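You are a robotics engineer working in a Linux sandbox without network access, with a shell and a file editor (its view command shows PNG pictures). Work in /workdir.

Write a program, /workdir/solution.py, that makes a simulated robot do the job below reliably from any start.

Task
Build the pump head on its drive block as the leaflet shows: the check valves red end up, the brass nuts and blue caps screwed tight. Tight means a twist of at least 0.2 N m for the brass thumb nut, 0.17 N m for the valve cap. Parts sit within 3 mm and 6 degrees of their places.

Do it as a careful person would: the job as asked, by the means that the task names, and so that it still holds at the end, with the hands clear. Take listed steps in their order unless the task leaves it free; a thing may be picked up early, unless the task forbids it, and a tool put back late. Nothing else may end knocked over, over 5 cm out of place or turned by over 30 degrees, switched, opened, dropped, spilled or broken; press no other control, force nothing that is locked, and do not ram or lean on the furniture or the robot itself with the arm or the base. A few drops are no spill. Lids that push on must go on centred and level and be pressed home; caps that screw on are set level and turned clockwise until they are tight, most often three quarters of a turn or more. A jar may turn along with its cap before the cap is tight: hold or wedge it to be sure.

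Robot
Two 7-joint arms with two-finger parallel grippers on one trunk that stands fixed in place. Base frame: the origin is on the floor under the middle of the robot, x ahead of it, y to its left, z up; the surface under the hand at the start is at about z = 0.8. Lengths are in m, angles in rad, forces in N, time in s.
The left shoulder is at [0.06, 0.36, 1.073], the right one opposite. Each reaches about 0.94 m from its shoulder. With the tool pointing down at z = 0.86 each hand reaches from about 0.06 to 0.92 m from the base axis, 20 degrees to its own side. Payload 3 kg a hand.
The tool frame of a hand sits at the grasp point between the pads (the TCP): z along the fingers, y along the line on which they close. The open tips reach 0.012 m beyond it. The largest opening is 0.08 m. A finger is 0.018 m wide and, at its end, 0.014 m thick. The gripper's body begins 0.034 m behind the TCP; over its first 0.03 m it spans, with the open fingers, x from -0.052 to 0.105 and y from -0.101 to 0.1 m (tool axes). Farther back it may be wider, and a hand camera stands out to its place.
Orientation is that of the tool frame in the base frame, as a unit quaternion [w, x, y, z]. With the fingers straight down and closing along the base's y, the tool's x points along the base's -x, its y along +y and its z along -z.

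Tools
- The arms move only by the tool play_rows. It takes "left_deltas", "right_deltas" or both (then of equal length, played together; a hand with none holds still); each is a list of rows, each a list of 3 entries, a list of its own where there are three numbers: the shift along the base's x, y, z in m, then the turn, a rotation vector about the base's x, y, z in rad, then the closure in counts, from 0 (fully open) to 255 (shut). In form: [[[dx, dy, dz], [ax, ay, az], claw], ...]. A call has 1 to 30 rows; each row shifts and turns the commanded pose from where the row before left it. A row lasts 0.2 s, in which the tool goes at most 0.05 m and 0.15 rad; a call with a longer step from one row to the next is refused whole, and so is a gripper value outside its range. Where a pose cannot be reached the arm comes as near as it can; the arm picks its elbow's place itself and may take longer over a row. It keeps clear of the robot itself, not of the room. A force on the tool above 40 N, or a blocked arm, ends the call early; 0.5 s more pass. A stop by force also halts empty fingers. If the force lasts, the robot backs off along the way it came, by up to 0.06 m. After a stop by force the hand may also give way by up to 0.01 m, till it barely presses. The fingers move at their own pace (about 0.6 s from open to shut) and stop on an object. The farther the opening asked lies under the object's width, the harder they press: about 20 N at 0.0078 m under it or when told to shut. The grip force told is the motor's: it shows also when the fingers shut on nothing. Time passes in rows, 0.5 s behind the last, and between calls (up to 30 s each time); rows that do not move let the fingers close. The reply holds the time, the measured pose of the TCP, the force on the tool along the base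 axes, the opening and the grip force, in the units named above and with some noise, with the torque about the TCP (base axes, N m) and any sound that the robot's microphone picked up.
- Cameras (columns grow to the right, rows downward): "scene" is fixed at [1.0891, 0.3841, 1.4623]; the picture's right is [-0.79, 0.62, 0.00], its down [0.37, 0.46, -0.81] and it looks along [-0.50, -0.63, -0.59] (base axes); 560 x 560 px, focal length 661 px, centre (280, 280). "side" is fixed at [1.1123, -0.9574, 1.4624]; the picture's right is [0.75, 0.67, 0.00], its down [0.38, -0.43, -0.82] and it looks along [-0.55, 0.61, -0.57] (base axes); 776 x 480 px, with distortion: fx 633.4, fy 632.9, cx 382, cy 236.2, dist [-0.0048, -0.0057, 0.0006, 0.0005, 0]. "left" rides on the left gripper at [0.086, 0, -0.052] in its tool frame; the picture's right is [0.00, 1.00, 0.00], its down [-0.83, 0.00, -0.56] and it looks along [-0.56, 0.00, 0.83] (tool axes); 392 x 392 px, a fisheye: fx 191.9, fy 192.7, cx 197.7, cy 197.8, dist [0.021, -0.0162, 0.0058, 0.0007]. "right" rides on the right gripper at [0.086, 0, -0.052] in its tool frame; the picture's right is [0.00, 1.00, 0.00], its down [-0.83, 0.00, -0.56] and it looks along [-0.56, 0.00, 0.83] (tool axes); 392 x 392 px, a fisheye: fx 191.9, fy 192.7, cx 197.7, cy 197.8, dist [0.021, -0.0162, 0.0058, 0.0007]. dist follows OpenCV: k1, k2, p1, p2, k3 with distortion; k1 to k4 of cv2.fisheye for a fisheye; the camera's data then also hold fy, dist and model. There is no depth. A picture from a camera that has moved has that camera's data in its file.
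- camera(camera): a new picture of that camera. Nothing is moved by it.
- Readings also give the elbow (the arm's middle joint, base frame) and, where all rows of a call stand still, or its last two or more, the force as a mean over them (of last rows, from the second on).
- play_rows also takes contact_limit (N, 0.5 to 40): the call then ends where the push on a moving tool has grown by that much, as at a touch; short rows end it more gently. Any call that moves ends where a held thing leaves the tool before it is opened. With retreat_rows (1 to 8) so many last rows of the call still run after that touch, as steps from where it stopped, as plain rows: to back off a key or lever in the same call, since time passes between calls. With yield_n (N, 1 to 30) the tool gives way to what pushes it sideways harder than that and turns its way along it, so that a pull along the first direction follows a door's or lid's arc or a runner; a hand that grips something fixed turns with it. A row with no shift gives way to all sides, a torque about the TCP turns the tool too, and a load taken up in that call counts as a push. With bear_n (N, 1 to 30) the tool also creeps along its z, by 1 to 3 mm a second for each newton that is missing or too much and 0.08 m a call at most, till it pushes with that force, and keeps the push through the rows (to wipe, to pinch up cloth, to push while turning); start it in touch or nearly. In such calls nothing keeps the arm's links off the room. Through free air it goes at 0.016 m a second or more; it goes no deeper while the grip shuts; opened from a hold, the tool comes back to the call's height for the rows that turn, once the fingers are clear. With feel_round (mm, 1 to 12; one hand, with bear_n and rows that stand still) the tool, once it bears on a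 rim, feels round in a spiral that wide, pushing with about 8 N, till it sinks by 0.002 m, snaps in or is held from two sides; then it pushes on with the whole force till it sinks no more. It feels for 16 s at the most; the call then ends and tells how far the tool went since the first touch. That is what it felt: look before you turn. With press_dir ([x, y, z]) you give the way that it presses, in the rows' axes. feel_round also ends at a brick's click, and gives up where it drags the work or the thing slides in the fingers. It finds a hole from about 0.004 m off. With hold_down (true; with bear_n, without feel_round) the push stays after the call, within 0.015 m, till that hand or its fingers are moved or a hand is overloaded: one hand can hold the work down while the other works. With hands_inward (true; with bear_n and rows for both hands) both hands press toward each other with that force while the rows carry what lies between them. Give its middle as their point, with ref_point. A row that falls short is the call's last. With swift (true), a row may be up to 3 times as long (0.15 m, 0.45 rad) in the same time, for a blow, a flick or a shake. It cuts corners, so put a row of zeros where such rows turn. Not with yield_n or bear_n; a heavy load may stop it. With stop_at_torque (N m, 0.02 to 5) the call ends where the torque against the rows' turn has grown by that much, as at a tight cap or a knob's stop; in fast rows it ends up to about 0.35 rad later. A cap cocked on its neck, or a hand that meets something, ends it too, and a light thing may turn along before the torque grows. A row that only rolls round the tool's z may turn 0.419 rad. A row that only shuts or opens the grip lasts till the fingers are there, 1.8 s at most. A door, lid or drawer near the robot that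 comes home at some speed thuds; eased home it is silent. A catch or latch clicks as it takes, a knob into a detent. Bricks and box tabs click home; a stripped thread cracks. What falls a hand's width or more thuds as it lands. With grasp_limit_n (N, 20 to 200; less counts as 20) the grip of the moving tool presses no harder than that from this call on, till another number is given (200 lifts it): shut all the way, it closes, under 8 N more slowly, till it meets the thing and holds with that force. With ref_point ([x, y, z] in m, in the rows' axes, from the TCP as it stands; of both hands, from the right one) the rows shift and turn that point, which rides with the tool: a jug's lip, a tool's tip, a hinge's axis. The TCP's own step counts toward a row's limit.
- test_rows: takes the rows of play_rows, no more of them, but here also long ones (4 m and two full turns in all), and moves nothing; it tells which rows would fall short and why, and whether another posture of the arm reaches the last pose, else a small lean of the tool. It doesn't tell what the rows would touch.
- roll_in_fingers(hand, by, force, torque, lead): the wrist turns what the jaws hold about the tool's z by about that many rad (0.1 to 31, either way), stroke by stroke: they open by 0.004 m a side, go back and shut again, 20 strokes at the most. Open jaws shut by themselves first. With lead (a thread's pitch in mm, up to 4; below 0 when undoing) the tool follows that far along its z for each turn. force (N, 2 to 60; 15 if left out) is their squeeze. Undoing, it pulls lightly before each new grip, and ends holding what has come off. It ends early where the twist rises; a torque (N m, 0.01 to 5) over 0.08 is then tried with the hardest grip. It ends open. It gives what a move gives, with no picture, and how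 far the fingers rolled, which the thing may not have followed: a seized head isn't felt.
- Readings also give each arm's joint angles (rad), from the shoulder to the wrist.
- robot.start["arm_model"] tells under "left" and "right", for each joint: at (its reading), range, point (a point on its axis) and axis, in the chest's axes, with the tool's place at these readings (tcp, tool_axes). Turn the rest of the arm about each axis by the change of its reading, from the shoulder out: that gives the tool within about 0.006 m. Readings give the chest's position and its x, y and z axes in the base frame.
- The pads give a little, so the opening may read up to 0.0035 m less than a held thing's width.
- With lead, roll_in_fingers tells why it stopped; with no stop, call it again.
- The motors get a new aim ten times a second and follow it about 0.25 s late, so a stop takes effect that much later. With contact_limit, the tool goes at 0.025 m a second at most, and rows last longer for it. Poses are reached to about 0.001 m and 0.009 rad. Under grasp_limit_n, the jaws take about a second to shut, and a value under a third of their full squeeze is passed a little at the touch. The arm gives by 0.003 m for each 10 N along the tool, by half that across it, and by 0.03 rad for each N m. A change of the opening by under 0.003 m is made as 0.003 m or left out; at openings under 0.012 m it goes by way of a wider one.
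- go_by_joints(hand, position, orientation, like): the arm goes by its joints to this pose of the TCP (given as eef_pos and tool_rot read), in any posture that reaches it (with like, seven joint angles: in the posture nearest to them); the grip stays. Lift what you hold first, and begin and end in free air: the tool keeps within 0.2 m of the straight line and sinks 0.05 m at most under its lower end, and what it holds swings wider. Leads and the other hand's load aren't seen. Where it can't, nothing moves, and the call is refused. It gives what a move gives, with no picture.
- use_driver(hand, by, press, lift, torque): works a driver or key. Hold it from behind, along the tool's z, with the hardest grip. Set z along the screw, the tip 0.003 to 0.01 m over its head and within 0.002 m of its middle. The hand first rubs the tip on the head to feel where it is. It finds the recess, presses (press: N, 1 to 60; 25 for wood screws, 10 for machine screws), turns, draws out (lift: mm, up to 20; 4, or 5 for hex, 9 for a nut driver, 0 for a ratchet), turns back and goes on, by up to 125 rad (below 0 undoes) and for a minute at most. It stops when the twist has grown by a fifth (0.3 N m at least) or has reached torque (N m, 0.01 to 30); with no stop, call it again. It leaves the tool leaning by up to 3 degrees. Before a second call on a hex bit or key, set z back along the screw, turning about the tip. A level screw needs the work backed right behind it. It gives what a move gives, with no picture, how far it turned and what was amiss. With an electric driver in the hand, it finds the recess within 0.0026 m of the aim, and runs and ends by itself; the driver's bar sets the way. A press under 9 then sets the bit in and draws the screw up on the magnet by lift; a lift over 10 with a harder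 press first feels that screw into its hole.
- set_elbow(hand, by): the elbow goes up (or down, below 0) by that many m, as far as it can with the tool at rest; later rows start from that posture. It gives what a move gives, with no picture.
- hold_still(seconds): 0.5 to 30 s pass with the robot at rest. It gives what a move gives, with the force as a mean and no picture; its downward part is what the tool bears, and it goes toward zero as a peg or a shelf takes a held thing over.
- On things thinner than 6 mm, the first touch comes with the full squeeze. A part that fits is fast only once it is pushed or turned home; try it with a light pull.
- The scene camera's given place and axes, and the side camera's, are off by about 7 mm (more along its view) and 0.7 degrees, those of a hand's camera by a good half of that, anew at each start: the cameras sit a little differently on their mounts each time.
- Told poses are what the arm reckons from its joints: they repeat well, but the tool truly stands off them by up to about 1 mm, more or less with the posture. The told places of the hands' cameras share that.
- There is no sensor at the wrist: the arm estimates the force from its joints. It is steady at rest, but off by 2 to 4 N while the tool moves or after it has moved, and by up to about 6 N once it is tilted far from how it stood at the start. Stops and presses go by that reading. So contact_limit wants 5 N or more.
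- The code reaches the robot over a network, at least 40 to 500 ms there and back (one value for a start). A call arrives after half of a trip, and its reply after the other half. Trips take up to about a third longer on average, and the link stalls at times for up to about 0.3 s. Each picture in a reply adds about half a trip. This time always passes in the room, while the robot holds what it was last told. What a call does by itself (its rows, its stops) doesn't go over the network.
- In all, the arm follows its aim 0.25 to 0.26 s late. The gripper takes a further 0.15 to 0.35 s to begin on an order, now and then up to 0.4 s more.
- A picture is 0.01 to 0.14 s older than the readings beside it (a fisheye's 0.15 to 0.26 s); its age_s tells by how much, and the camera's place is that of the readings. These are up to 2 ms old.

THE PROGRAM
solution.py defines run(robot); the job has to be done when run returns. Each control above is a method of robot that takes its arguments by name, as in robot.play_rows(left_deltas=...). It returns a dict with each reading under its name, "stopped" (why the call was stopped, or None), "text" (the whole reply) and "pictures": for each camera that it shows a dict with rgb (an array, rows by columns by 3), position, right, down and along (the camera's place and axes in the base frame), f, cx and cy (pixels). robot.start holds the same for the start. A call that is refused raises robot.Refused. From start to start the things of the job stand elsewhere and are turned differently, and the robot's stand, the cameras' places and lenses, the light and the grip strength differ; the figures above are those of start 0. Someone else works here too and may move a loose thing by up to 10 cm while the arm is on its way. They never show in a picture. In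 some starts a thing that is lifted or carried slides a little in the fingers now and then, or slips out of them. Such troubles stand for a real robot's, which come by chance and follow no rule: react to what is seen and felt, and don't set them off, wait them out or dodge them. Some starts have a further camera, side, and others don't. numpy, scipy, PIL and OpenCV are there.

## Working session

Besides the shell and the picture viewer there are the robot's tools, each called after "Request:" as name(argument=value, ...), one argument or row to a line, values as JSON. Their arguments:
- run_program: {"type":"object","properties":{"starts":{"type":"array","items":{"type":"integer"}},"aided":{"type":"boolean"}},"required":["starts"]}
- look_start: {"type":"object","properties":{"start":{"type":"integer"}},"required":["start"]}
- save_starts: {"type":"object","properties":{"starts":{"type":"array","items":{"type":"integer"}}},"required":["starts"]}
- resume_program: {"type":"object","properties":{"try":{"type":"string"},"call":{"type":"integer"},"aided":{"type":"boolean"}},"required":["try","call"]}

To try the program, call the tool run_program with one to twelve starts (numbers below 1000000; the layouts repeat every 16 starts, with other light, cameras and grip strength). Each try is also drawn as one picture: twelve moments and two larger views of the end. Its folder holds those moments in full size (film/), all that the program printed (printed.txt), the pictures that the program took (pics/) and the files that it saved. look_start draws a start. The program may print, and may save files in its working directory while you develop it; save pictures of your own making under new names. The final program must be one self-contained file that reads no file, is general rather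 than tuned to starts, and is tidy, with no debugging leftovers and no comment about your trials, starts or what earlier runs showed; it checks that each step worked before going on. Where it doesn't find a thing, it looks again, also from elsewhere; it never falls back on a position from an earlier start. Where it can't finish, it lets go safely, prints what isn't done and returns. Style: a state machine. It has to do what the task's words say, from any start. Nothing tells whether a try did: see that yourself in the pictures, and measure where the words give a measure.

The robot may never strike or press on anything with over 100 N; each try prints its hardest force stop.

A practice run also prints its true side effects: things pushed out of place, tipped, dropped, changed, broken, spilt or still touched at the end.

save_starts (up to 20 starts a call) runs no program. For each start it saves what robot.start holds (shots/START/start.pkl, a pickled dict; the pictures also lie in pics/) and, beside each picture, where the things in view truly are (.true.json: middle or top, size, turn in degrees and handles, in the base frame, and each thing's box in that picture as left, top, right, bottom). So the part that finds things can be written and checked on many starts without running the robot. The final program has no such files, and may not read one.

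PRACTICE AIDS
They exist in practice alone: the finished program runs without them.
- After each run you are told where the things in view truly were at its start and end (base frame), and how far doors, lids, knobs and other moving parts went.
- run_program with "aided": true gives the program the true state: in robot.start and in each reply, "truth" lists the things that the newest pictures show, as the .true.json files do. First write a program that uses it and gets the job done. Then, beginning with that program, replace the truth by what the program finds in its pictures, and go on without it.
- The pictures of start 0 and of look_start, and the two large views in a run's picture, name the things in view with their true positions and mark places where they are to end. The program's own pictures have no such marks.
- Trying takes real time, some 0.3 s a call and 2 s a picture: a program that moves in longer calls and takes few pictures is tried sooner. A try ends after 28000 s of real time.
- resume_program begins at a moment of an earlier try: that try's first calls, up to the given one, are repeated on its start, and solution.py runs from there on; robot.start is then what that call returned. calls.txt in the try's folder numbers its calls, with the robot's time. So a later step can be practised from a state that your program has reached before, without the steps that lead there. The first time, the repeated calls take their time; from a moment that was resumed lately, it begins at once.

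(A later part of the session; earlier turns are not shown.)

```bash
cd /workdir && ls && wc -l src/* && cat src/00_head* src/10_shapes*
```

```text
__pycache__
dev
old
pics
runs
shots
solution.py
src
start0
v
    90 src/00_head.py
   266 src/10_shapes.py
   257 src/20_view.py
   206 src/30_find.py
   194 src/35_scene.py
   419 src/40_arm.py
   261 src/50_plan.py
   699 src/60_job.py
  2392 total
"""Builds the pump head on its drive block, in the order of the leaflet.

The hand cameras find the parts by their colours and outlines, and are calibrated on the
drive block.  A state machine then takes each part through the same stages: locate it, bring
it within easy reach if need be, pick it, fit it, and check the result.
Lengths are in metres, angles in radians, poses are 4 x 4 matrices in the base frame.
"""
import contextlib
import copy
import functools
import itertools
import math
from collections import namedtuple

import cv2
import numpy as np
from scipy.spatial import KDTree
from scipy.spatial.transform import Rotation

BENCH = 0.8
UP = np.array([0.0, 0.0, 1.0])
BOTH = (-1, 1)


class Trouble(Exception):
    """A step did not go as planned."""


# ---------------------------------------------------------------------------- geometry

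def frame(shift=(0, 0, 0), turn=(0, 0, 0)):
    pose = np.eye(4)
    pose[:3, :3] = Rotation.from_rotvec(turn).as_matrix()
    pose[:3, 3] = shift
    return pose


def upright(x, y, z, yaw=0.0):
    return frame((x, y, z), (0, 0, yaw))


def inverse(pose):
    return np.linalg.inv(pose)


def apply(pose, points):
    return np.asarray(points) @ pose[:3, :3].T + pose[:3, 3]


def nudged(pose, shift=(0, 0, 0), turn=(0, 0, 0), about=None):
    """The pose turned about a point (its own origin if none) and shifted, in base axes."""
    about = pose[:3, 3] if about is None else about
    return frame(about + np.asarray(shift), turn) @ frame(-about) @ pose


def turn_between(a, b):
    return Rotation.from_matrix(b[:3, :3] @ a[:3, :3].T).as_rotvec()


def yaw_of(pose):
    return math.atan2(pose[1, 0], pose[0, 0])


def wrap(angle):
    return (angle + math.pi) % math.tau - math.pi


def norm(vectors):
    return np.linalg.norm(vectors, axis=-1)


def unit(vectors):
    return vectors / (norm(vectors)[..., None] + 1e-12)


def grid_of(*axes):
    return np.array(list(itertools.product(*axes)))


def thinned(points, most=60):
    return points[np.unique(np.linspace(0, len(points) - 1, most).astype(int))]


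def bearing(start, end):
    return math.atan2(end[1] - start[1], end[0] - start[0])


def heading(angle):
    return np.stack([np.cos(angle), np.sin(angle), np.zeros_like(angle, dtype=float)], -1)


# ---------------------------------------------------------------------------- shapes

def ring(radius, z, pitch):
    """Points on a circle, with their tangents and outward normals."""
    count = max(12, round(math.tau * radius / pitch))
    out = heading(np.arange(count) * math.tau / count)
    return radius * out + z * UP, np.cross(UP, out), out


def segment(a, b, out, pitch):
    """Points on a line, with their tangents and outward normals."""
    count = max(2, round(norm(b - a) / pitch))
    along = (np.arange(count)[:, None] + 0.5) / count
    return a + along * (b - a), np.tile(unit(b - a), (count, 1)), np.tile(out, (count, 1))


def slab(start, step, low, high):
    """Where start + t * step enters and leaves the interval from low to high."""
    step = np.where(np.abs(step) < 1e-9, 1e-9, step)
    a, b = (low - start) / step, (high - start) / step
    return np.minimum(a, b), np.maximum(a, b)


class Solid:
    """A piece of a shape.  `edges` show well from above; `low_edges` show from the side or below."""
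    dark = False

    def __init__(self, edges, low_edges, place):
        self.edges, self.low_edges, self.place = edges.split(), low_edges.split(), place

    def shown(self, from_above):
        return self.edges if from_above else self.edges + self.low_edges


class Box(Solid):
    """A box on the z axis of its place.  Its top face may lie by a `crown` over its rounded edges."""

    def __init__(self, length, width, z0, z1, edges="", low_edges="", place=np.eye(4), pitch=0.004, crown=0.0):
        super().__init__(edges, low_edges, place)
        self.low = np.array([-length / 2, -width / 2, z0])
        self.high = np.array([length / 2, width / 2, z1])
        self.pitch, self.crown = pitch, crown

    def outline(self, eye, from_above):
        edges = self.shown(from_above)
        for out in heading(np.arange(4) * math.pi / 2):
            along = np.cross(UP, out)
            middle, half = out * self.high, along * abs(along @ self.high)
            for name, z in (("top", self.high[2]), ("foot", self.low[2])):
                if name in edges:
                    start, end = (middle + sign * (half - 0.005 * along) + z * UP for sign in BOTH)
                    yield segment(start, end, out, self.pitch)
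            if "side" in edges:
                corner = middle + half
                yield segment(corner + self.low * UP, corner + self.high * UP, unit(out + along), self.pitch)

    def hides(self, points, eye, grown):
        enter, leave = slab(points, eye - points, self.low - grown, self.high + grown)
        return np.maximum(enter.max(1), 0) < np.minimum(leave.min(1), 1)

    def cloud(self):
        low, high = self.low, self.high + self.crown * UP
        grid = grid_of(*map(np.linspace, low, high, np.ceil((high - low) / (2 * self.pitch)).astype(int) + 1))
        return grid[(np.isclose(grid, low) | np.isclose(grid, high)).any(1)]


class Rod(Solid):
    """A cylinder along the z axis of its place."""

    def __init__(self, x, radius, z0, z1, edges="", low_edges="", turn=(0, 0, 0), z=0.0):
        super().__init__(edges, low_edges, frame((x, 0, z), turn))
        self.radius, self.z0, self.z1 = radius, z0, z1

    def outline(self, eye, from_above):
        edges = self.shown(from_above)
        if "top" in edges:
            yield ring(self.radius, self.z1, 0.002)
        if "foot" in edges:
            yield ring(self.radius, self.z0, 0.002)
        away = math.hypot(eye[0], eye[1])
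        if "side" in edges and away > 2 * self.radius:
            for sign in BOTH:
                out = heading(math.atan2(eye[1], eye[0]) + sign * math.acos(self.radius / away))
                foot = out * self.radius
                yield segment(foot + self.z0 * UP, foot + self.z1 * UP, out, 0.003)

    def hides(self, points, eye, grown):
        step = eye - points
        enter, leave = slab(points[:, 2], step[:, 2], self.z0 - grown, self.z1 + grown)
        a = (step[:, :2] ** 2).sum(1) + 1e-12
        b = (step[:, :2] * points[:, :2]).sum(1) / a
        root = b * b - ((points[:, :2] ** 2).sum(1) - (self.radius + grown) ** 2) / a
        half = np.sqrt(np.maximum(root, 0))
        enter = np.maximum(np.maximum(enter, -b - half), 0)
        return (root > 0) & (enter < np.minimum(np.minimum(leave, half - b), 1))

    def cloud(self):
        levels = np.linspace(self.z0, self.z1, math.ceil((self.z1 - self.z0) / 0.008) + 1)
        return np.vstack([ring(self.radius, z, 0.005)[0] for z in levels])


class Hole:
    """The dark mouth of a bore in a face that looks up (or down)."""
    dark = True

    def __init__(self, x, radius, z, facing=1):
        self.radius, self.facing, self.place = radius, facing, frame((x, 0, z))

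    def outline(self, eye, _from_above):
        if self.facing * unit(eye)[2] > 0.35:
            yield ring(self.radius, 0.0, 0.0015)


class Shape:
    """A kind of thing: its solids and holes, the colour of its `painted` solids, and the tilts
    (about its x axis) in which it can come to rest after a fall."""

    def __init__(self, name, solids, holes=(), colour=None, painted=None, is_round=False, tilts=()):
        self.name, self.solids, self.holes = name, list(solids), list(holes)
        self.colour, self.is_round, self.tilts = colour, is_round, (0.0, *tilts)
        self.painted = self.solids if painted is None else [self.solids[i] for i in painted]
        clouds = [apply(solid.place, solid.cloud()) for solid in self.solids]
        self.cloud = np.vstack(clouds)
        self.core = np.vstack([share * thinned(cloud, 25) + (1 - share) * cloud.mean(0)
                               for cloud in clouds for share in (0.2, 0.7)])
        self.low, self.high = self.cloud.min(0), self.cloud.max(0)
        self.middle = (self.low + self.high) / 2
        self.radius = norm(self.cloud - self.middle).max()
        self.height = self.high[2]

    def hides(self, points, eye, grown, solids=None):
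        hidden = np.zeros(len(points), bool)
        for solid in self.solids if solids is None else solids:
            into = inverse(solid.place)
            hidden |= solid.hides(apply(into, points), apply(into, eye), grown)
        return hidden

    def outline(self, eye):
        """Edge points seen from `eye`, their tangents and normals, and which rim a hole."""
        found, from_above = [], unit(eye - self.middle)[2] > 0.4
        for piece in self.solids + self.holes:
            turn = piece.place[:3, :3].T
            for points, along, out in piece.outline(apply(inverse(piece.place), eye), from_above):
                found.append((apply(piece.place, points), along @ turn, out @ turn,
                              np.full(len(points), piece.dark)))
        columns = [np.concatenate(column) for column in zip(*found)]
        shown = ~self.hides(columns[0], eye, -0.0003)
        return [column[shown] for column in columns]

    def laid(self, tilt, pitch=0.0):
        """The pose at a tilt, with its middle over the origin and its lowest point at no height."""
        pose = frame(turn=(0, pitch, 0)) @ frame(turn=(tilt, 0, 0))
        return nudged(pose, -np.append(apply(pose, self.middle)[:2], apply(pose, self.cloud)[:, 2].min()))

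    def leanings(self):
        """The poses in which it may come to rest against another thing."""
        offsets = [(by, 0.0) for by in (-0.6, -0.3, 0.3, 0.6)]
        if not self.is_round:
            offsets += list(itertools.product((-0.3, 0.0, 0.3), (-0.3, -0.14, 0.14, 0.3)))
        return [self.laid(tilt + by, pitch) for tilt in self.tilts for by, pitch in offsets
                if 0 <= tilt + by <= math.pi]


BORE_X, STUD_X = 0.025, 0.068
LYING, OVERTURNED = math.pi / 2, math.pi
BLOCK = Shape(
    "drive block",
    [Box(0.2, 0.11, 0, 0.012, "top", crown=0.003), Box(0.16, 0.046, 0.012, 0.05, "top")]
    + [Rod(s * STUD_X, 0.0029, 0.05, 0.105, "side") for s in BOTH],
    [Hole(s * BORE_X, 0.0077, 0.05) for s in BOTH], "green", [0])
PISTON = Shape(
    "piston",
    [Rod(0, 0.0068, 0, 0.036, "top side", "foot"), Rod(0, 0.0025, 0.036, 0.066, "top side")],
    colour="cream", painted=[1], is_round=True, tilts=(LYING,))
PLATE = Shape(
    "wash plate", [Box(0.156, 0.032, 0, 0.018, "top", "foot side")],
    [Hole(s * x, r, 0.018) for s in BOTH for x, r in ((STUD_X, 0.0034), (BORE_X, 0.003))],
    "tan", tilts=(LYING,))
SEAL = Shape(
    "piston seal", [Rod(0, 0.0069, 0, 0.0088, "top foot side")],
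    [Hole(0, 0.0028, 0.0088), Hole(0, 0.0028, 0, -1)], "orange", is_round=True, tilts=(LYING,))
HEAD = Shape(
    "pump head",
    [Box(0.156, 0.032, 0, 0.028, "top", "foot side")]
    + [Rod(s * BORE_X, 0.0079, 0.028, 0.042, "top side") for s in BOTH],
    [Hole(s * x, r, z) for s in BOTH
     for x, r, z in ((STUD_X, 0.0034, 0.028), (BORE_X, 0.0053, 0.0417))], tilts=(LYING,))
NUT = Shape(
    "brass thumb nut",
    [Rod(0, 0.0128, 0.005, 0.017, "top side", "foot"), Rod(0, 0.008, 0, 0.005, "", "foot side")],
    [Hole(0, 0.0033, 0.017), Hole(0, 0.0033, 0, -1)], "brass",
    is_round=True, tilts=(0.8, LYING, OVERTURNED))
VALVE = Shape(
    "check valve",
    [Rod(0, 0.0049, 0.016, 0.024, "top foot side"), Rod(0, 0.0049, 0, 0.016, "side", "foot")],
    colour="red", painted=[0], is_round=True, tilts=(LYING, OVERTURNED))
CAP = Shape(
    "valve cap", [Rod(0, 0.0113, 0, 0.026, "top foot side")],
    [Hole(0, 0.0031, 0.0255), Hole(0, 0.009, 0, -1)], "blue", is_round=True, tilts=(LYING, OVERTURNED))
LINK = Shape(
    "link capillary",
    [Rod(s * BORE_X, 0.0065, 0.008, 0.024, "top foot side") for s in BOTH]
    + [Rod(s * BORE_X, 0.0027, 0, 0.008, "", "foot side") for s in BOTH]
    + [Rod(s * BORE_X, 0.0015, 0.024, 0.04, "", "side") for s in BOTH]
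    + [Rod(0, 0.0015, -0.019, 0.019, "side", turn=(0, math.pi / 2, 0), z=0.0452)],
    colour="tan", painted=[0, 1], tilts=(LYING,))
PISTON_HOLDER = Shape(
    "piston holder", [Box(0.189, 0.04, 0, 0.02, "top")],
    [Hole(x, 0.0033, 0.02) for x in (0.025, 0.075)], "white")
VALVE_HOLDER = Shape(
    "valve holder", [Box(0.075, 0.036, 0, 0.015, "top")],
    [Hole(s * 0.02, 0.0056, 0.015) for s in BOTH], "white")
LEAFLET = Shape(
    "leaflet",
    [Box(0.42, 0.298, -0.002, 0, "top", "", frame((0, -0.0215, 0.1345), (math.pi / 3, 0, 0)), 0.008),
     Box(0.42, 0.19, 0, 0.003, "top", pitch=0.01),
     Box(0.26, 0.08, 0, 0.15, place=frame((0, 0.04, 0)), pitch=0.01)],
    colour="white", painted=[0])


class Thing:
    """One thing on the bench, in a hand or on the block."""

    def __init__(self, shape, pose):
        self.shape, self.pose = shape, pose
        self.doubtful = self.held = self.fitted = self.fast = False

    @property
    def middle(self):
        return apply(self.pose, self.shape.middle)

    @property
    def floor(self):
        return self.cloud()[:, 2].min()

    @property
    def tilt(self):
        return math.acos(np.clip(self.pose[2, 2], -1, 1))

    @property
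    def leans(self):
        """Whether it would not stay as it is on a bare top."""
        pitch = 0.0 if self.shape.is_round else abs(self.pose[2, 0])
        return max(pitch, min(abs(self.tilt - tilt) for tilt in self.shape.tilts)) > 0.1

    def cloud(self):
        return apply(self.pose, self.shape.cloud)

    def resting(self, tilt, floor=BENCH):
        """The same thing where it is, turned the shortest way to a tilt and set on a floor."""
        hinge = np.cross(UP, self.pose[:3, 2])
        yaw = math.atan2(hinge[1], hinge[0]) if norm(hinge) > 0.4 else yaw_of(self.pose)
        return Thing(self.shape, upright(*self.middle[:2], floor, yaw) @ self.shape.laid(tilt))

    def contains(self, points, grown=0.0):
        local = apply(inverse(self.pose), points)
        return self.shape.hides(local, local + 0.0001, grown).any()

    def hides(self, points, eye, grown=0.0005):
        sight = unit(points - eye)
        if norm(np.cross(sight, self.middle - eye)).min(initial=1.0) > self.shape.radius:
            return np.zeros(len(points), bool)
        into = inverse(self.pose)
        return self.shape.hides(apply(into, points), apply(into, eye), grown)
```

```bash
cd /workdir && cat src/50_plan*
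```

```text
# ---------------------------------------------------------------------------- planning

# How each kind of part is gripped and fitted, in the leaflet's order.  `width` lies between the
# pads and `grip` is the height of the grasp point over the part's foot.  The finger tips can
# press on it at the height `top`, standing `tips` apart.  `places` lie along the block, on the
# `base` part.  The foot meets the base at the height `entry`, slides in as far as `stop` and
# ends at `seat`; a threaded part gets there along its `pitch`, and has to take a `twist`.
Fitting = namedtuple("Fitting", "shape width grip top tips places base entry stop seat pitch twist",
                     defaults=(0, 0))
BORES, STUDS = (-BORE_X, BORE_X), (-STUD_X, STUD_X)
FITTINGS = (
    Fitting(PISTON, 0.0138, 0.037, 0.066, 0.0, BORES, BLOCK, 0.05, 0.036, 0.026),
    Fitting(PLATE, 0.032, 0.022, 0.018, 0.013, (0,), BLOCK, 0.105, 0.0525, 0.05),
    Fitting(SEAL, 0.0138, 0.0138, 0.0088, 0.008, BORES, PLATE, 0.092, 0.069, 0.068),
    Fitting(HEAD, 0.032, 0.022, 0.028, 0.013, (0,), BLOCK, 0.105, 0.068, 0.068),
    Fitting(NUT, 0.0256, 0.016, 0.017, 0.016, STUDS, BLOCK, 0.105, 0.1018, 0.096, 0.001, 0.2),
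    Fitting(VALVE, 0.0098, 0.026, 0.024, 0.0, BORES, HEAD, 0.11, 0.098, 0.096),
    Fitting(CAP, 0.0226, 0.024, 0.026, 0.013, BORES, HEAD, 0.12, 0.1084, 0.104, 0.0015, 0.17),
    Fitting(LINK, 0.063, 0.025, 0.0248, 0.055, (0,), HEAD, 0.13, 0.127, 0.122))
# From what tilt off a resting pose, and from what height, a part that is let go settles in it.
LEEWAY = {PISTON: (0.16, 0.002), PLATE: (0.6, 0.042), SEAL: (0.6, 0.01), HEAD: (0.6, 0.032),
          NUT: (0.4, 0.008), VALVE: (0.2, 0.003), CAP: (0.35, 0.004), LINK: (0.09, 0.002)}
LEANS = (0.0, 0.2, -0.2, 0.35, -0.35, 0.48, -0.48, -0.53, 0.58, -0.58, 0.7, 0.8, 0.9)
OFF_CENTRE = {PLATE: (0, 0.008, 0.02, 0.035), HEAD: (0, 0.006, 0.012)}  # where else pads may take them
MOST_LEAN = 1.42
LEANING = tuple((lean, 0.0) for lean in LEANS)
SLANTS = tuple(itertools.product(LEANS, (0.0, 0.12, -0.12, 0.24, -0.24)))
PLUMB, NEAR_PLUMB = ((0.0, 0.0),), ((0.0, 0.0), (0.2, 0.0), (-0.2, 0.0))
ALL_ROUND = np.arange(24) * math.tau / 24
PLAY = 0.017  # how much wider than a part the fingers open
SNUG_PLAY = 0.007
PAD = 0.007  # how far beyond the grasp point the pads take hold
TIPS = 0.012  # how far the finger tips reach beyond it
SKIM = 0.0018  # how close the hand may come to what a part rests on
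PLUG_WIDTH, PORT_WIDTH, ROD_WIDTH = 0.013, 0.0158, 0.005
PINCH_OPENING = 0.05
STROKE = 3.0  # the most that the wrist turns in one go

# How to go about a grasp: the gap to keep from things, how much wider than the part to open, how
# far beside the pads' middle the part may lie, and whether they may close on it at any angle.
Manner = namedtuple("Manner", "gap play offsets skew")
ROOMY = Manner(0.003, PLAY, (0,), False)
SNUG = Manner(0.0008, SNUG_PLAY, (0, 0.003, -0.003, 0.006, -0.006), False)
SKEW = Manner(0.0015, SNUG_PLAY, (0, 0.004, -0.004), True)
Grasp = namedtuple("Grasp", "cost arm stance hold width opening skew")
Spot = namedtuple("Spot", "pose stance")  # where a part comes to rest, and where the hand lets go


def near(cloud, point, distance):
    return cloud[norm(cloud[:, :2] - point[:2]) < distance]


def turns_of(part):
    """The turns about its axis that leave a part looking the same."""
    if abs(part.pose[2, 2]) < 0.99:
        return np.zeros(1)
    return ALL_ROUND if part.shape.is_round else np.array([0, math.pi])


def no_worse(part):
    """The tilts at which a part may be laid down, the most upright first."""
    return [tilt for tilt in (0.0, LYING, OVERTURNED) if tilt < part.tilt + 0.4]


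def over_floor(stance, opening, floor=BENCH):
    """The stance, raised if the hand would otherwise touch the floor."""
    return raised(stance, max(0.0, floor + SKIM - hand_floor(stance, opening)))


def handles(fitting, tilt):
    """Where a part can be gripped squarely: the pads' middle, the line on which they close, and the width."""
    shape, width, level = fitting.shape, fitting.width, fitting.grip - PAD
    lines = heading(ALL_ROUND)
    if shape is LINK:
        yield from (((0, 0, z), line, width) for z in (level, level + 0.004) for line in lines[::12])
        yield from (((x, 0, level), line, PLUG_WIDTH) for x in BORES for line in lines)
        return
    if shape is HEAD and tilt > 0.6:
        yield from (((x, 0, 0.0415), line, PORT_WIDTH) for x in BORES for line in lines[::12])
    across = [(shape.height - level if tilt > 2.8 else level, width)]
    if shape is PISTON and tilt > 0.6:
        across += [(0.012, width), (0.056, ROD_WIDTH)]
    length = shape.height if shape.is_round else shape.solids[0].high[2]
    for x in {sign * x for x in OFF_CENTRE.get(shape, [0]) for sign in BOTH}:
        yield from (((x, 0, z), line, wide) for z, wide in across
                    for line in (lines if shape.is_round else lines[6::12]))
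        yield from (((x, 0, length / 2), sign * UP, length) for sign in BOTH)


def skew_handles(part):
    """The like for pads that close on a part at any angle, and turn it as they do."""
    for line in heading(ALL_ROUND) @ part.pose[:3, :3]:
        width = np.ptp(part.shape.cloud @ line)
        if width < FULL_OPENING - SNUG_PLAY:
            yield part.shape.middle, line, width


def grasps(arm, part, fitting, slants, manner=ROOMY):
    """The ways in which an arm can reach for a part and grip it, the plainest first.

    Where the pads do not meet the part squarely, they turn it as they close.
    """
    easy, floor, lying = arm.easy_yaw(part.middle), part.floor, abs(part.pose[2, 2]) < 0.8
    offsets = [0] if part.shape in OFF_CENTRE else manner.offsets
    most_slope = 0.45 if part.leans and not part.shape.is_round else 0.132
    options = []
    for point, line, width in skew_handles(part) if manner.skew else handles(fitting, part.tilt):
        line = part.pose[:3, :3] @ line
        if abs(line[2]) < most_slope:
            yaw = math.atan2(line[1], line[0]) + math.pi / 2
            cost = 15 * math.dist(point, (0, 0, fitting.grip - PAD)) + 0.08 * abs(wrap(yaw - easy))
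            for (lean, roll), offset, share in itertools.product(
                    slants, offsets, (0, 0.6) if abs(line[2]) > 0.132 else (0,)):
                roll -= share * line[2]
                options.append((cost + 15 * abs(offset) + max(lean, -1.5 * lean) + 5 * abs(roll + line[2]),
                                tuple(point), tuple(line), offset, yaw, lean, roll, width))
    for cost, point, line, offset, yaw, lean, roll, width in sorted(options):
        point = apply(part.pose, point) + offset * heading(yaw)
        opening = min(width + manner.play, FULL_OPENING)
        stance = over_floor(backed(stance_at(point, yaw, lean, roll), PAD), opening, floor)
        tool = pose_of(stance)
        tips = apply(tool, [(x, 0, TIPS) for x in (-0.009, 0.009)])[:, 2].min()
        if tips < (point[2] - 0.002 if lying else floor + part.shape.height - 0.004):
            tool = nudged(tool, turn=np.cross(tool[:3, 1], line), about=apply(tool, (0, 0, PAD)))
            yield Grasp(cost, arm, stance, inverse(tool) @ part.pose, width, opening, manner.skew)


def is_free(grasp, cloud, gap):
    """Whether the arm can come down into a grasp, with so much to spare."""
    arm, stance = grasp.arm, grasp.stance
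    if arm.spare_reach(stance) < gap or arm.spare_reach(raised(stance, 0.07)) < gap:
        return False
    cloud = cloud[cloud[:, 2] > hand_floor(stance, grasp.opening) - SKIM + 0.0005]
    return all(arm.room(raised(stance, by), cloud, grasp.opening, False) > gap
               for by in (0, 0.02, 0.04, 0.06))


def way_to_lay(shape, grasp, tilt, care=1.0):
    """How to tip a gripped part and let it go on the bench, for it to settle at a tilt.

    Only the share `care` of the part's leeway is used.  Returns a Spot, or None.
    """
    tool = pose_of(grasp.stance)
    part = Thing(shape, tool @ grasp.hold)
    hinges = [unit(np.cross(UP, part.pose[:3, 2]))]
    if part.tilt > 2.8:
        hinges = [sign * (tool[:3, 1] if shape.is_round else part.pose[:3, 0]) for sign in BOTH]
    slack, fall = care * np.array(LEEWAY[shape])
    whole = tilt - part.tilt
    angles = whole - math.copysign(1, whole) * np.linspace(0, min(slack, abs(whole)), 12)
    turns = Rotation.from_rotvec([angle * hinge for angle in angles for hinge in hinges])
    ups = turns.inv().apply(UP).T
    lowest = (part.cloud() @ ups).min(0)
    drops = lowest + SKIM - (apply(tool, hand_corners(grasp.opening)) @ ups).min(0)
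    for best in np.flatnonzero((drops < fall) & (tool[:3, 2] @ ups < -math.cos(MOST_LEAN)))[:1]:
        move = nudged(np.eye(4), turn=turns[best].as_rotvec(), about=part.middle * [1, 1, 0])
        move[2, 3] = BENCH + max(drops[best], 0.0) - lowest[best]
        return Spot(Thing(shape, move @ part.pose).resting(tilt).pose, stance_of(move @ tool))
    return None


def placings(arm, part, hold, cloud, opening, rise, yaw, gap=0.002):
    """The turns about its axis in which a held part can be put at its pose, those near `yaw` first."""
    stances = {turn: stance_of(part.pose @ upright(0, 0, 0, turn) @ inverse(hold)) for turn in turns_of(part)}
    for turn in sorted(stances, key=lambda t: abs(wrap(stances[t][3] - yaw))):
        way = [raised(stances[turn], by) for by in (0, rise / 3, rise)]
        if (all(arm.spare_reach(stance) > gap for stance in way)
                and all(arm.room(stance, cloud, opening, False) > gap for stance in way)):
            yield turn


def side_gap(shape, pose, cloud):
    """The room around a shape that rests on the bench."""
    into = inverse(upright(*pose[:3, 3], yaw_of(pose)))
    own = apply(into @ pose, shape.cloud)[:, :2]
    return box_gap(apply(into, cloud)[:, :2], own.min(0), own.max(0)).min(initial=1.0)


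def free_spots(part, builder, cloud, room):
    """Poses on the bench to which a part can be shifted and turned, in the builder's reach.

    The nearest come first, as far as they have `room` around them.
    """
    spots = grid_of(np.arange(0.44, 0.84, 0.02), np.arange(-0.6, 0.61, 0.02), [part.middle[2]])
    away = norm((spots - builder.shoulder)[:, :2])
    spots = spots[(away > 0.42) & (away < 0.77)]
    gaps = KDTree(cloud[:, :2]).query(spots[:, :2])[0]
    order = np.argsort(norm(spots - part.middle) + 2 * np.maximum(room - gaps, 0))
    count = {1: 12, 2: 6}.get(len(turns_of(part)), 1)
    turns = [(-1) ** k * ((k + 1) // 2) * math.pi / 6 for k in range(count)]
    for spot in spots[order][gaps[order] > 0.04]:
        for turn in turns:
            pose = nudged(part.pose, spot - part.middle, turn * UP, part.middle)
            if side_gap(part.shape, pose, near(cloud, spot, 0.15)) > 0.025:
                yield pose


def clear_sector(arm, stance, sink, cloud, opening):
    """The headings between which the hand can turn on the spot while it sinks by so much."""
    def clear(yaw):
        turned = stance_at(stance[:3], yaw)
        return all(arm.spare_reach(s) > 0.001 and arm.room(s, cloud, opening, False) > 0.0015
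                   for s in (turned, raised(turned, -sink)))

    low, high = ([stance[3], *itertools.takewhile(clear, stance[3] + sign * ALL_ROUND[1:])][-1]
                 for sign in BOTH)
    easy = stance[3] + wrap(arm.easy_yaw(stance[:3]) - stance[3])
    middle = min(max(easy, low + STROKE / 2), high - STROKE / 2)
    return max(low, middle - STROKE / 2), min(high, middle + STROKE / 2)


def touching(arm, point):
    """The least leaning stance in which the shut finger tips touch a point from above."""
    outward = bearing(arm.shoulder, point)
    for lean in np.arange(0.3, 0.91, 0.05):
        stance = stance_at(point - 0.002 * heading(outward) + 0.015 * UP, outward, lean)
        if min(arm.spare_reach(raised(stance, by)) for by in (-0.004, 0.06)) > 0.002:
            return stance
    return None


def drag_way(arm, part, cloud):
    """The stances that draw a part toward the arm by its top, so that nothing is in the way."""
    body = part.shape.solids[0]
    points = apply(part.pose @ body.place, body.cloud())
    top = np.append(points.mean(0)[:2], points[:, 2].max())
    inward = bearing(top, arm.shoulder)
    for length, beyond, turn in grid_of((0.09, 0.07, 0.05), (0.008, 0), (0, 0.3, -0.3, 0.6, -0.6)):
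        shifts = np.linspace(0, length, 10)[:, None] * heading(inward + turn)
        way = [touching(arm, top - beyond * heading(inward) + shift) for shift in shifts]
        if all(stance is not None and arm.room(stance, cloud, 0.0) > 0.004
               and side_gap(part.shape, nudged(part.pose, shift), cloud) > 0.012
               for stance, shift in zip(way, shifts)):
            return way
    raise Trouble(f"the {part.shape.name} cannot be drawn nearer")


def leaflet_track(home, offset):
    """The leaflet's pose when slid outward by so much: square to the bench, along its near edge."""
    share = min(1.0, offset / 0.2)
    askew = wrap(2 * yaw_of(home) - math.pi) / 2
    return nudged(home, (-0.05 * share, math.copysign(offset, home[1, 3]), 0), -share * askew * UP)


def leaflet_way(arm, leaflet, home, offset, cloud):
    """The stances in which a hand that pinches the leaflet's inner edge slides it to an offset."""
    sheet = LEAFLET.solids[0]
    inner = -math.copysign(1, home[1, 0] * home[1, 3])
    offsets = np.linspace(abs(leaflet.pose[1, 3] - home[1, 3]), offset, 21)
    poses = [leaflet.pose] + [leaflet_track(home, by) for by in offsets[1:]]
    for slant, up, flip in grid_of((0.35, 0.5, 0.15), (-0.02, 0.01, -0.05, 0.04, 0.07), (1, -1)):
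        fingers, closing = np.array([-inner * math.cos(slant), -math.sin(slant), 0]), flip * inner * UP
        pinch = frame((inner * (sheet.high[0] - 0.008), up, sheet.low[2] / 2))
        pinch[:3, :3] = np.column_stack([np.cross(closing, fingers), closing, fingers])
        way = [stance_of(pose @ sheet.place @ pinch) for pose in poses]
        if all(arm.spare_reach(stance) > 0.004 and arm.room(stance, cloud, PINCH_OPENING) > 0.012
               and hand_floor(stance, PINCH_OPENING) > BENCH + 0.012
               for stance in way + [backed(way[0], 0.05), backed(way[-1], 0.05)]):
            return way
    raise Trouble("the leaflet cannot be slid along")
```

```bash
cd /workdir && sed -n 1,360p src/60_job.py
```

```text
# ---------------------------------------------------------------------------- the job

ON_BLOCK = np.array([0.0006, 0.0006, 0.0004, 0.001, 0.001, 0.007])
SEATED = np.array([0.001, 0.001, 0.003, 0.002, 0.002, 0.01])
IN_HAND = np.array([0.0002, 0.0006, 0.0002, 0.002, 0.004, 0.003])
SLID = np.array([0.0003, 0.0006, 0.002, 0.002, 0.004, 0.003])
SWUNG = np.array([0.0003, 0.0006, 0.002, 0.002, 0.05, 0.003])
BASE_PLAY = 0.0005
OVERHEAD = 0.13
ASIDE = 0.4  # how far the leaflet is slid out of the way
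MOST_TRIES, MOST_ROUNDS = 24, 6

# Places of the left camera over the bench (mirrored for the right one), high up and lower down.
HIGH_LOOKS = ((0.45, 0.5, math.pi), (0.45, 0.15, math.pi), (0.72, 0.15, -1.57), (0.72, 0.5, -1.57))
LOW_LOOKS = ((0.48, 0.1), (0.66, 0.1), (0.85, 0.1), (0.85, 0.33), (0.66, 0.33), (0.48, 0.33),
             (0.52, 0.56), (0.78, 0.56))
# Looks at the block: heading against the way out from the shoulder, lean, slant and distance.
BLOCK_LOOKS = ((-1.57, 0, 0.55, 0.17), (3.14, 0, 0.55, 0.17), (3.14, 0.4, 0, 0.17),
               (3.14, -0.3, 0.8, 0.2), (1.57, 0, 0, 0.14), (1.57, 0, 0.55, 0.17))


def find_slide(shape, hold, down, views):
    """The pose that best explains the views, of a part that may have slid down between the pads.

    A part that is not round may also have swung about them.
    """
    finds = []
    for by, swing in grid_of((0.002, 0.005, 0.008), (0,) if shape.is_round else (-0.12, 0, 0.12)):
        thing = Thing(shape, nudged(hold, by * down, (0, swing, 0), PAD * UP))
        fit([thing], views, SLID if shape.is_round else SWUNG, 4)
        finds.append(Find(support(thing, views), thing))
    return ranked(finds)[0]


class Job:
    """The state machine.  Each state is a method that returns the next state."""

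    def __init__(self, robot):
        self.robot = robot
        readings = dict(robot.start)
        self.arms = [Arm(robot, side, readings) for side in ("left", "right")]
        self.arm = self.builder = None
        self.scene = Scene()
        self.survey_views = []
        self.steps = [(fitting, x) for fitting in FITTINGS for x in fitting.places]
        self.fitting = self.x = self.part = self.grasp = self.spot = self.turn = self.facing = None
        self.origin = self.lost_at = self.leaflet_home = None
        self.offset = np.zeros(3)
        self.gaps, self.failures = [], []
        self.tries = 0

    def run(self):
        state = self.survey
        while state:
            self.scene.least = max(FAINT, SEEN - 0.01 * self.tries)
            try:
                state = state()
            except Exception as trouble:
                note("error", trouble)
                print(f"{state.__name__}: {trouble}")
                self.tries += 1
                state = self.recover
            if state and self.tries > MOST_TRIES:
                state = self.finish

    # Where things belong

    def place_at(self, height, turn=0.0):
        """The pose of the present part over its place, with its foot so high on the block."""
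        return nudged(self.scene.block.pose @ upright(self.x, 0, height, turn), self.offset)

    def holding_at(self, pose):
        return stance_of(pose @ inverse(self.arm.hold))

    def foot_height(self):
        return self.part.pose[2, 3] - self.scene.block.pose[2, 3]

    # Looking

    def nearest_arm(self, point):
        return min(self.arms, key=lambda arm: norm(arm.shoulder - point))

    def use(self, arm):
        """Makes this the working arm, with the other one out of its way."""
        if self.arm not in (arm, None):
            self.park(self.arm)
        self.arm = arm

    def park(self, arm):
        side = math.copysign(0.55, arm.shoulder[1])
        arm.travel(stance_at((0.46, side, HIGH + 0.04), math.pi), self.scene.cloud())

    def look_at(self, target, yaw=None, lean=0.3, slant=0.0, distance=0.24):
        """A view of a point, from as near to the wish as the arm can get; none if it can't."""
        arm, cloud = self.arm, self.scene.cloud()
        wish = (arm.stance[3], lean, slant, distance, 0.1) if yaw is None else (yaw, lean, slant, distance)
        stance = arm.viewpoint(target, cloud, *wish)
        return [arm.look()] if stance is not None and arm.try_travel(stance, cloud) else []

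    def views_about(self, stance):
        """Views from both sides of a stance and then from the stance itself, where the arm ends."""
        arm, cloud = self.arm, self.scene.cloud()
        while not arm.is_clear(stance, cloud, 0.011, 0.012) and stance[2] < HIGH:
            stance = raised(stance, 0.005)
        ahead, aside = heading(stance[3] + np.array([0, math.pi / 2]))
        views = []
        for a, b, c in ((-0.06, 0.04, 0), (-0.06, -0.04, 0), (-0.06, 0, 0.02), (0, 0.06, 0),
                        (0, -0.06, 0), (0.04, 0.04, 0), (0.04, -0.04, 0), (0, 0, 0.05)):
            other = np.append(stance[:3] + a * ahead + b * aside + c * UP, stance[3:])
            if len(views) < 2 and arm.can_take(other, cloud) and arm.try_travel(other, cloud):
                views.append(self.look())
        arm.travel(stance, cloud)
        return views + [self.look()]

    def look(self):
        """A view from where the arm stands, with a check on any load."""
        view = self.arm.look()
        if self.arm.held:
            self.check_hold(view)
        return view

    def has_width(self):
        """Whether the fingers stand as far apart as the planned grasp needs."""
        return self.arm.grips and (self.grasp.skew or abs(self.arm.opening - self.grasp.width) < 0.0035)

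    def check_hold(self, view):
        """Makes sure that the part is still in the fingers, and follows it if it has slid."""
        arm = self.arm
        if not self.has_width():
            raise Trouble(f"the {self.part.shape.name} is not in the fingers")
        views = [view.in_hand()]
        kept = Thing(self.part.shape, arm.hold)
        fit([kept], views, IN_HAND, reach=3)
        note("hold", kept, views)
        merit, slid = find_slide(self.part.shape, arm.hold, -arm.pose[2, :3], views)
        note("slide", merit, slid, kept, views)
        moved = norm(apply(slid.pose, slid.shape.cloud) - kept.cloud()).max()
        if merit < support(kept, views) + 0.1 or moved < 0.0015:
            return kept.pose
        print(f"the {self.part.shape.name} has slid in the fingers")
        arm.hold = slid.pose
        self.part.pose = arm.pose @ arm.hold
        return slid.pose

    def lose(self, thing):
        print(f"the {thing.shape.name} is not where it was")
        self.lost_at = thing.middle
        self.tries += 1
        return self.search

    # Planning

    def ways_to_fit(self, hold, gap=0.002):
        fitting, builder = self.fitting, self.builder
        return placings(builder, Thing(fitting.shape, self.place_at(fitting.stop)), hold,
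                        self.scene.cloud(self.part), fitting.width + 0.009, OVERHEAD - fitting.stop,
                        builder.easy_yaw(self.scene.block.middle), gap)

    @contextlib.contextmanager
    def trying(self, stance):
        """Notes a stance as failed, unless the hand gets through with it."""
        self.failures.append(stance)
        yield
        self.failures.pop()

    def has_failed(self, stance):
        """Whether the hand has already failed to get into much the same stance."""
        return any(norm(stance[:3] - other[:3]) < 0.05 and norm(wrap(stance[3:] - other[3:])) < 0.1
                   for other in self.failures)

    def direct_grasp(self, part, cloud, slants, gap):
        """The plainest grasp from which the builder can fit a standing part, or None."""
        for grasp in grasps(self.builder, part, self.fitting, slants) if part.tilt < 0.05 else ():
            if (grasp.cost < 0.5 and grasp.width == self.fitting.width and not self.has_failed(grasp.stance)
                    and is_free(grasp, cloud, gap) and next(self.ways_to_fit(grasp.hold), None) is not None):
                return grasp
        return None

    def grasps_to_lay(self, arm, part, cloud, tilt, care, manner):
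        """The free grasps from which an arm can lay a part on the bench at a tilt."""
        options = grasps(arm, part, self.fitting, SLANTS if part.tilt < 0.05 else LEANING, manner)
        return (grasp for grasp in options if not self.has_failed(grasp.stance)
                and way_to_lay(part.shape, grasp, tilt, care) and is_free(grasp, cloud, manner.gap))

    def is_handy(self, part, cloud):
        """Whether the builder could fit a part from its pose, or else raise it by a quarter turn."""
        if part.tilt < 0.05:
            return self.direct_grasp(part, cloud, PLUMB, 0.01) is not None
        tilt = LYING if part.tilt > 2.8 else 0.0
        return any(self.grasps_to_lay(self.builder, part, cloud, tilt, 1.0, ROOMY._replace(gap=0.01)))

    def find_spot(self, grasp, tilt, care=1.0):
        """A handy spot of the bench to which a grasp can bring the part, at a tilt; or None."""
        shape, cloud = self.fitting.shape, self.scene.cloud(self.part)
        way = way_to_lay(shape, grasp, tilt, care)
        if way is None:
            return None
        arm, hold = grasp.arm.holding(self.part, grasp.hold, grasp.width), inverse(pose_of(way.stance)) @ way.pose
        room = 0.07 if tilt == 0 and abs(way.stance[4]) < 0.6 else 0.12
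        free = itertools.islice(free_spots(Thing(shape, way.pose), self.builder, cloud, room), 400)
        poses = (pose @ upright(0, 0, 0, turn) for pose in free for turn in itertools.islice(
            placings(arm, Thing(shape, pose), hold, cloud, grasp.width + PLAY, 0.07, grasp.stance[3], 0.008), 1))
        spots = (Spot(pose, stance_of(pose @ inverse(hold))) for pose in itertools.islice(poses, 150))
        handy = (spot for spot in spots
                 if not self.has_failed(spot.stance) and self.is_handy(Thing(shape, spot.pose), cloud))
        return next((spot for spot in itertools.islice(handy, 0, 40, 4)
                     if next(arm.clear_ways(grasp.stance, spot.stance, cloud, 12), None)), None)

    def plan_shift(self, tilt, care, manner):
        """Looks for a grasp and a spot with which to lay the part down at a tilt.  Tells if it found them."""
        cloud = self.scene.cloud()
        options = [grasp for arm in self.arms for grasp in itertools.islice(
            self.grasps_to_lay(arm, self.part, cloud, tilt, care, manner), 4)]
        for self.grasp in sorted(options, key=lambda g: g.cost + 0.3 * (g.arm is not self.builder)):
            self.spot = self.find_spot(self.grasp, tilt, care)
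            if self.spot:
                return True
        return False

    # States: finding the things

    def survey(self):
        """Looks over the bench from high up, for the block and the leaflet."""
        self.arm, self.survey_views = None, []
        for arm in self.arms:
            arm.rise(arm.lifted(arm.stance, HIGH)[2] - arm.stance[2])
            self.park(arm)
        shift = 0.05 * heading(2.4 * self.tries) * bool(self.tries)
        for arm in self.arms:
            self.use(arm)
            side = math.copysign(1, arm.shoulder[1])
            for x, y, yaw in HIGH_LOOKS:
                stance = stance_with_eye(shift + (x, side * y, 0), side * yaw, 0.3)
                if arm.try_travel(raised(stance, HIGH - stance[2]), NOTHING):
                    self.survey_views.append(arm.look())
        self.scene.find_landmarks(self.survey_views)
        return self.calibrate

    def calibrate(self):
        """Looks at the block from all round with each camera."""
        block = self.scene.block
        self.survey_views = []
        for arm in reversed(self.arms):
            self.use(arm)
            top = apply(block.pose, (0, 0, 0.05))
            outward = bearing(arm.shoulder, top)
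            views = [view for yaw, *wish in BLOCK_LOOKS for view in self.look_at(top, outward + yaw, *wish)]
            if len(views) < 3 or not self.scene.calibrate(block, views):
                raise Trouble(f"the {arm.side} camera does not agree with the drive block")
            self.survey_views += views
        self.builder = self.nearest_arm(block.middle)
        return self.sweep

    def sweep(self):
        """Looks over the whole bench from lower down, and takes stock of the parts."""
        views, self.survey_views = self.survey_views, []
        shift = 0.05 * heading(2.4 * self.tries) * bool(self.tries)
        for arm in sorted(self.arms, key=lambda arm: arm is not self.arm):
            self.use(arm)
            arm.open_wide(self.scene.cloud())
            for x, y in LOW_LOOKS:
                views += self.look_at(shift + (x, math.copysign(y, arm.shoulder[1]), BENCH))
        if self.tries > MOST_TRIES / 2:
            self.scene.illusions.clear()
        self.scene.check_stock(views, WORK_AREA)
        self.scene.take_stock(views, WORK_AREA)
        if self.scene.missing() and self.tries < 2:
            self.tries += 1
            return self.sweep
        return self.choose

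    def search(self):
        """Looks around the place where something went astray."""
        centre = np.append(self.lost_at[:2], BENCH)
        if not self.arm.held:
            if norm(centre - self.arm.shoulder) > 0.9:
                self.use(self.nearest_arm(centre))
            self.arm.open_wide(self.scene.cloud())
        views = self.look_at(centre, distance=0.2)
        for angle in np.arange(4) * math.pi / 2 + 0.8 * self.tries:
            views += self.look_at(centre + 0.08 * heading(angle), distance=0.2)
        self.scene.check_stock(views, around(centre, 0.12))
        self.scene.take_stock(views, around(centre, 0.2))
        return self.choose

    def examine(self):
        """Looks from all round at a part that may have fallen, to be sure of it and of how it lies."""
        part = self.part
        self.use(self.nearest_arm(part.middle))
        self.arm.open_wide(self.scene.cloud())
        views = [view for yaw in yaw_of(part.pose) + ALL_ROUND[::6]
                 for view in self.look_at(part.middle, yaw, 0.0, 0.55, 0.16)]
        self.scene.forget(part)
        known = list(self.scene.things)
        self.scene.take_stock(views, around(part.middle, 0.03 + part.shape.radius))
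        found = [thing for thing in self.scene.others(*known) if thing.shape is part.shape]
        for thing in found:
            thing.doubtful = norm(thing.middle - part.middle) > 0.03
        if all(thing.doubtful for thing in found):
            self.scene.illusions.append(part)
            self.tries += 1
        if found:
            return self.choose
        return self.search if self.lost_at is not None and len(self.scene.illusions) % 3 else self.sweep

    # States: fetching a part

    def choose(self):
        """Goes on with the present step, or takes up the next."""
        if not self.steps:
            return self.return_leaflet if self.leaflet_offset() > 0.02 else self.finish
        if self.arm.held:
            return self.carry
        if self.part and self.part.fitted:
            return self.inspect
        self.fitting, self.x = self.steps[0]
        for self.part in self.loose_parts():
            if self.part.doubtful:
                return self.examine
        if self.loose_parts():
            return self.plan
        print(f"no {self.fitting.shape.name} is known")
        self.scene.astray.add(self.fitting.shape)
        self.tries += 3
        return self.sweep

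    def loose_parts(self):
        """The parts of the present kind that are yet to be fitted, the handiest first."""
        loose = [thing for thing in self.scene.all_of(self.fitting.shape) if not thing.fitted]
        return sorted(loose, key=lambda thing: norm(thing.middle - self.scene.block.middle))

    def plan(self):
        """Finds a grasp from which a part can be fitted, else one to stand it up or bring it nearer."""
        cloud, self.spot = self.scene.cloud(), None
        for self.part in self.loose_parts():
            self.grasp = self.direct_grasp(self.part, cloud, PLUMB if self.fitting.pitch else NEAR_PLUMB, 0.004)
            if self.grasp:
                return self.approach
        for self.part in self.loose_parts():
            if any(self.plan_shift(tilt, care, manner)
                   for manner in (ROOMY, SNUG) for tilt in no_worse(self.part) for care in (0.4, 1.0)):
                return self.approach
            tilt = min(no_worse(self.part), key=lambda tilt: abs(tilt - self.part.tilt))
            if self.part.tilt > 0.1 and self.plan_shift(tilt, 1.0, SKEW):
                return self.approach
        in_the_way = norm(self.scene.leaflet.middle - self.builder.shoulder) < 0.55
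        return self.move_leaflet if in_the_way and self.leaflet_offset() < ASIDE / 2 else self.drag

    def approach(self):
        """Goes over the part and measures it from close by."""
        self.use(self.grasp.arm)
        self.arm.open_wide(self.scene.cloud())
        part, before = self.part, self.part.pose
        with self.trying(self.grasp.stance):
            views = self.views_about(raised(self.grasp.stance, 0.055))
        if not self.scene.measure(part, views):
            return self.lose(part)
        self.grasp = self.grasp._replace(
            stance=stance_of(part.pose @ inverse(before) @ pose_of(self.grasp.stance)))
```

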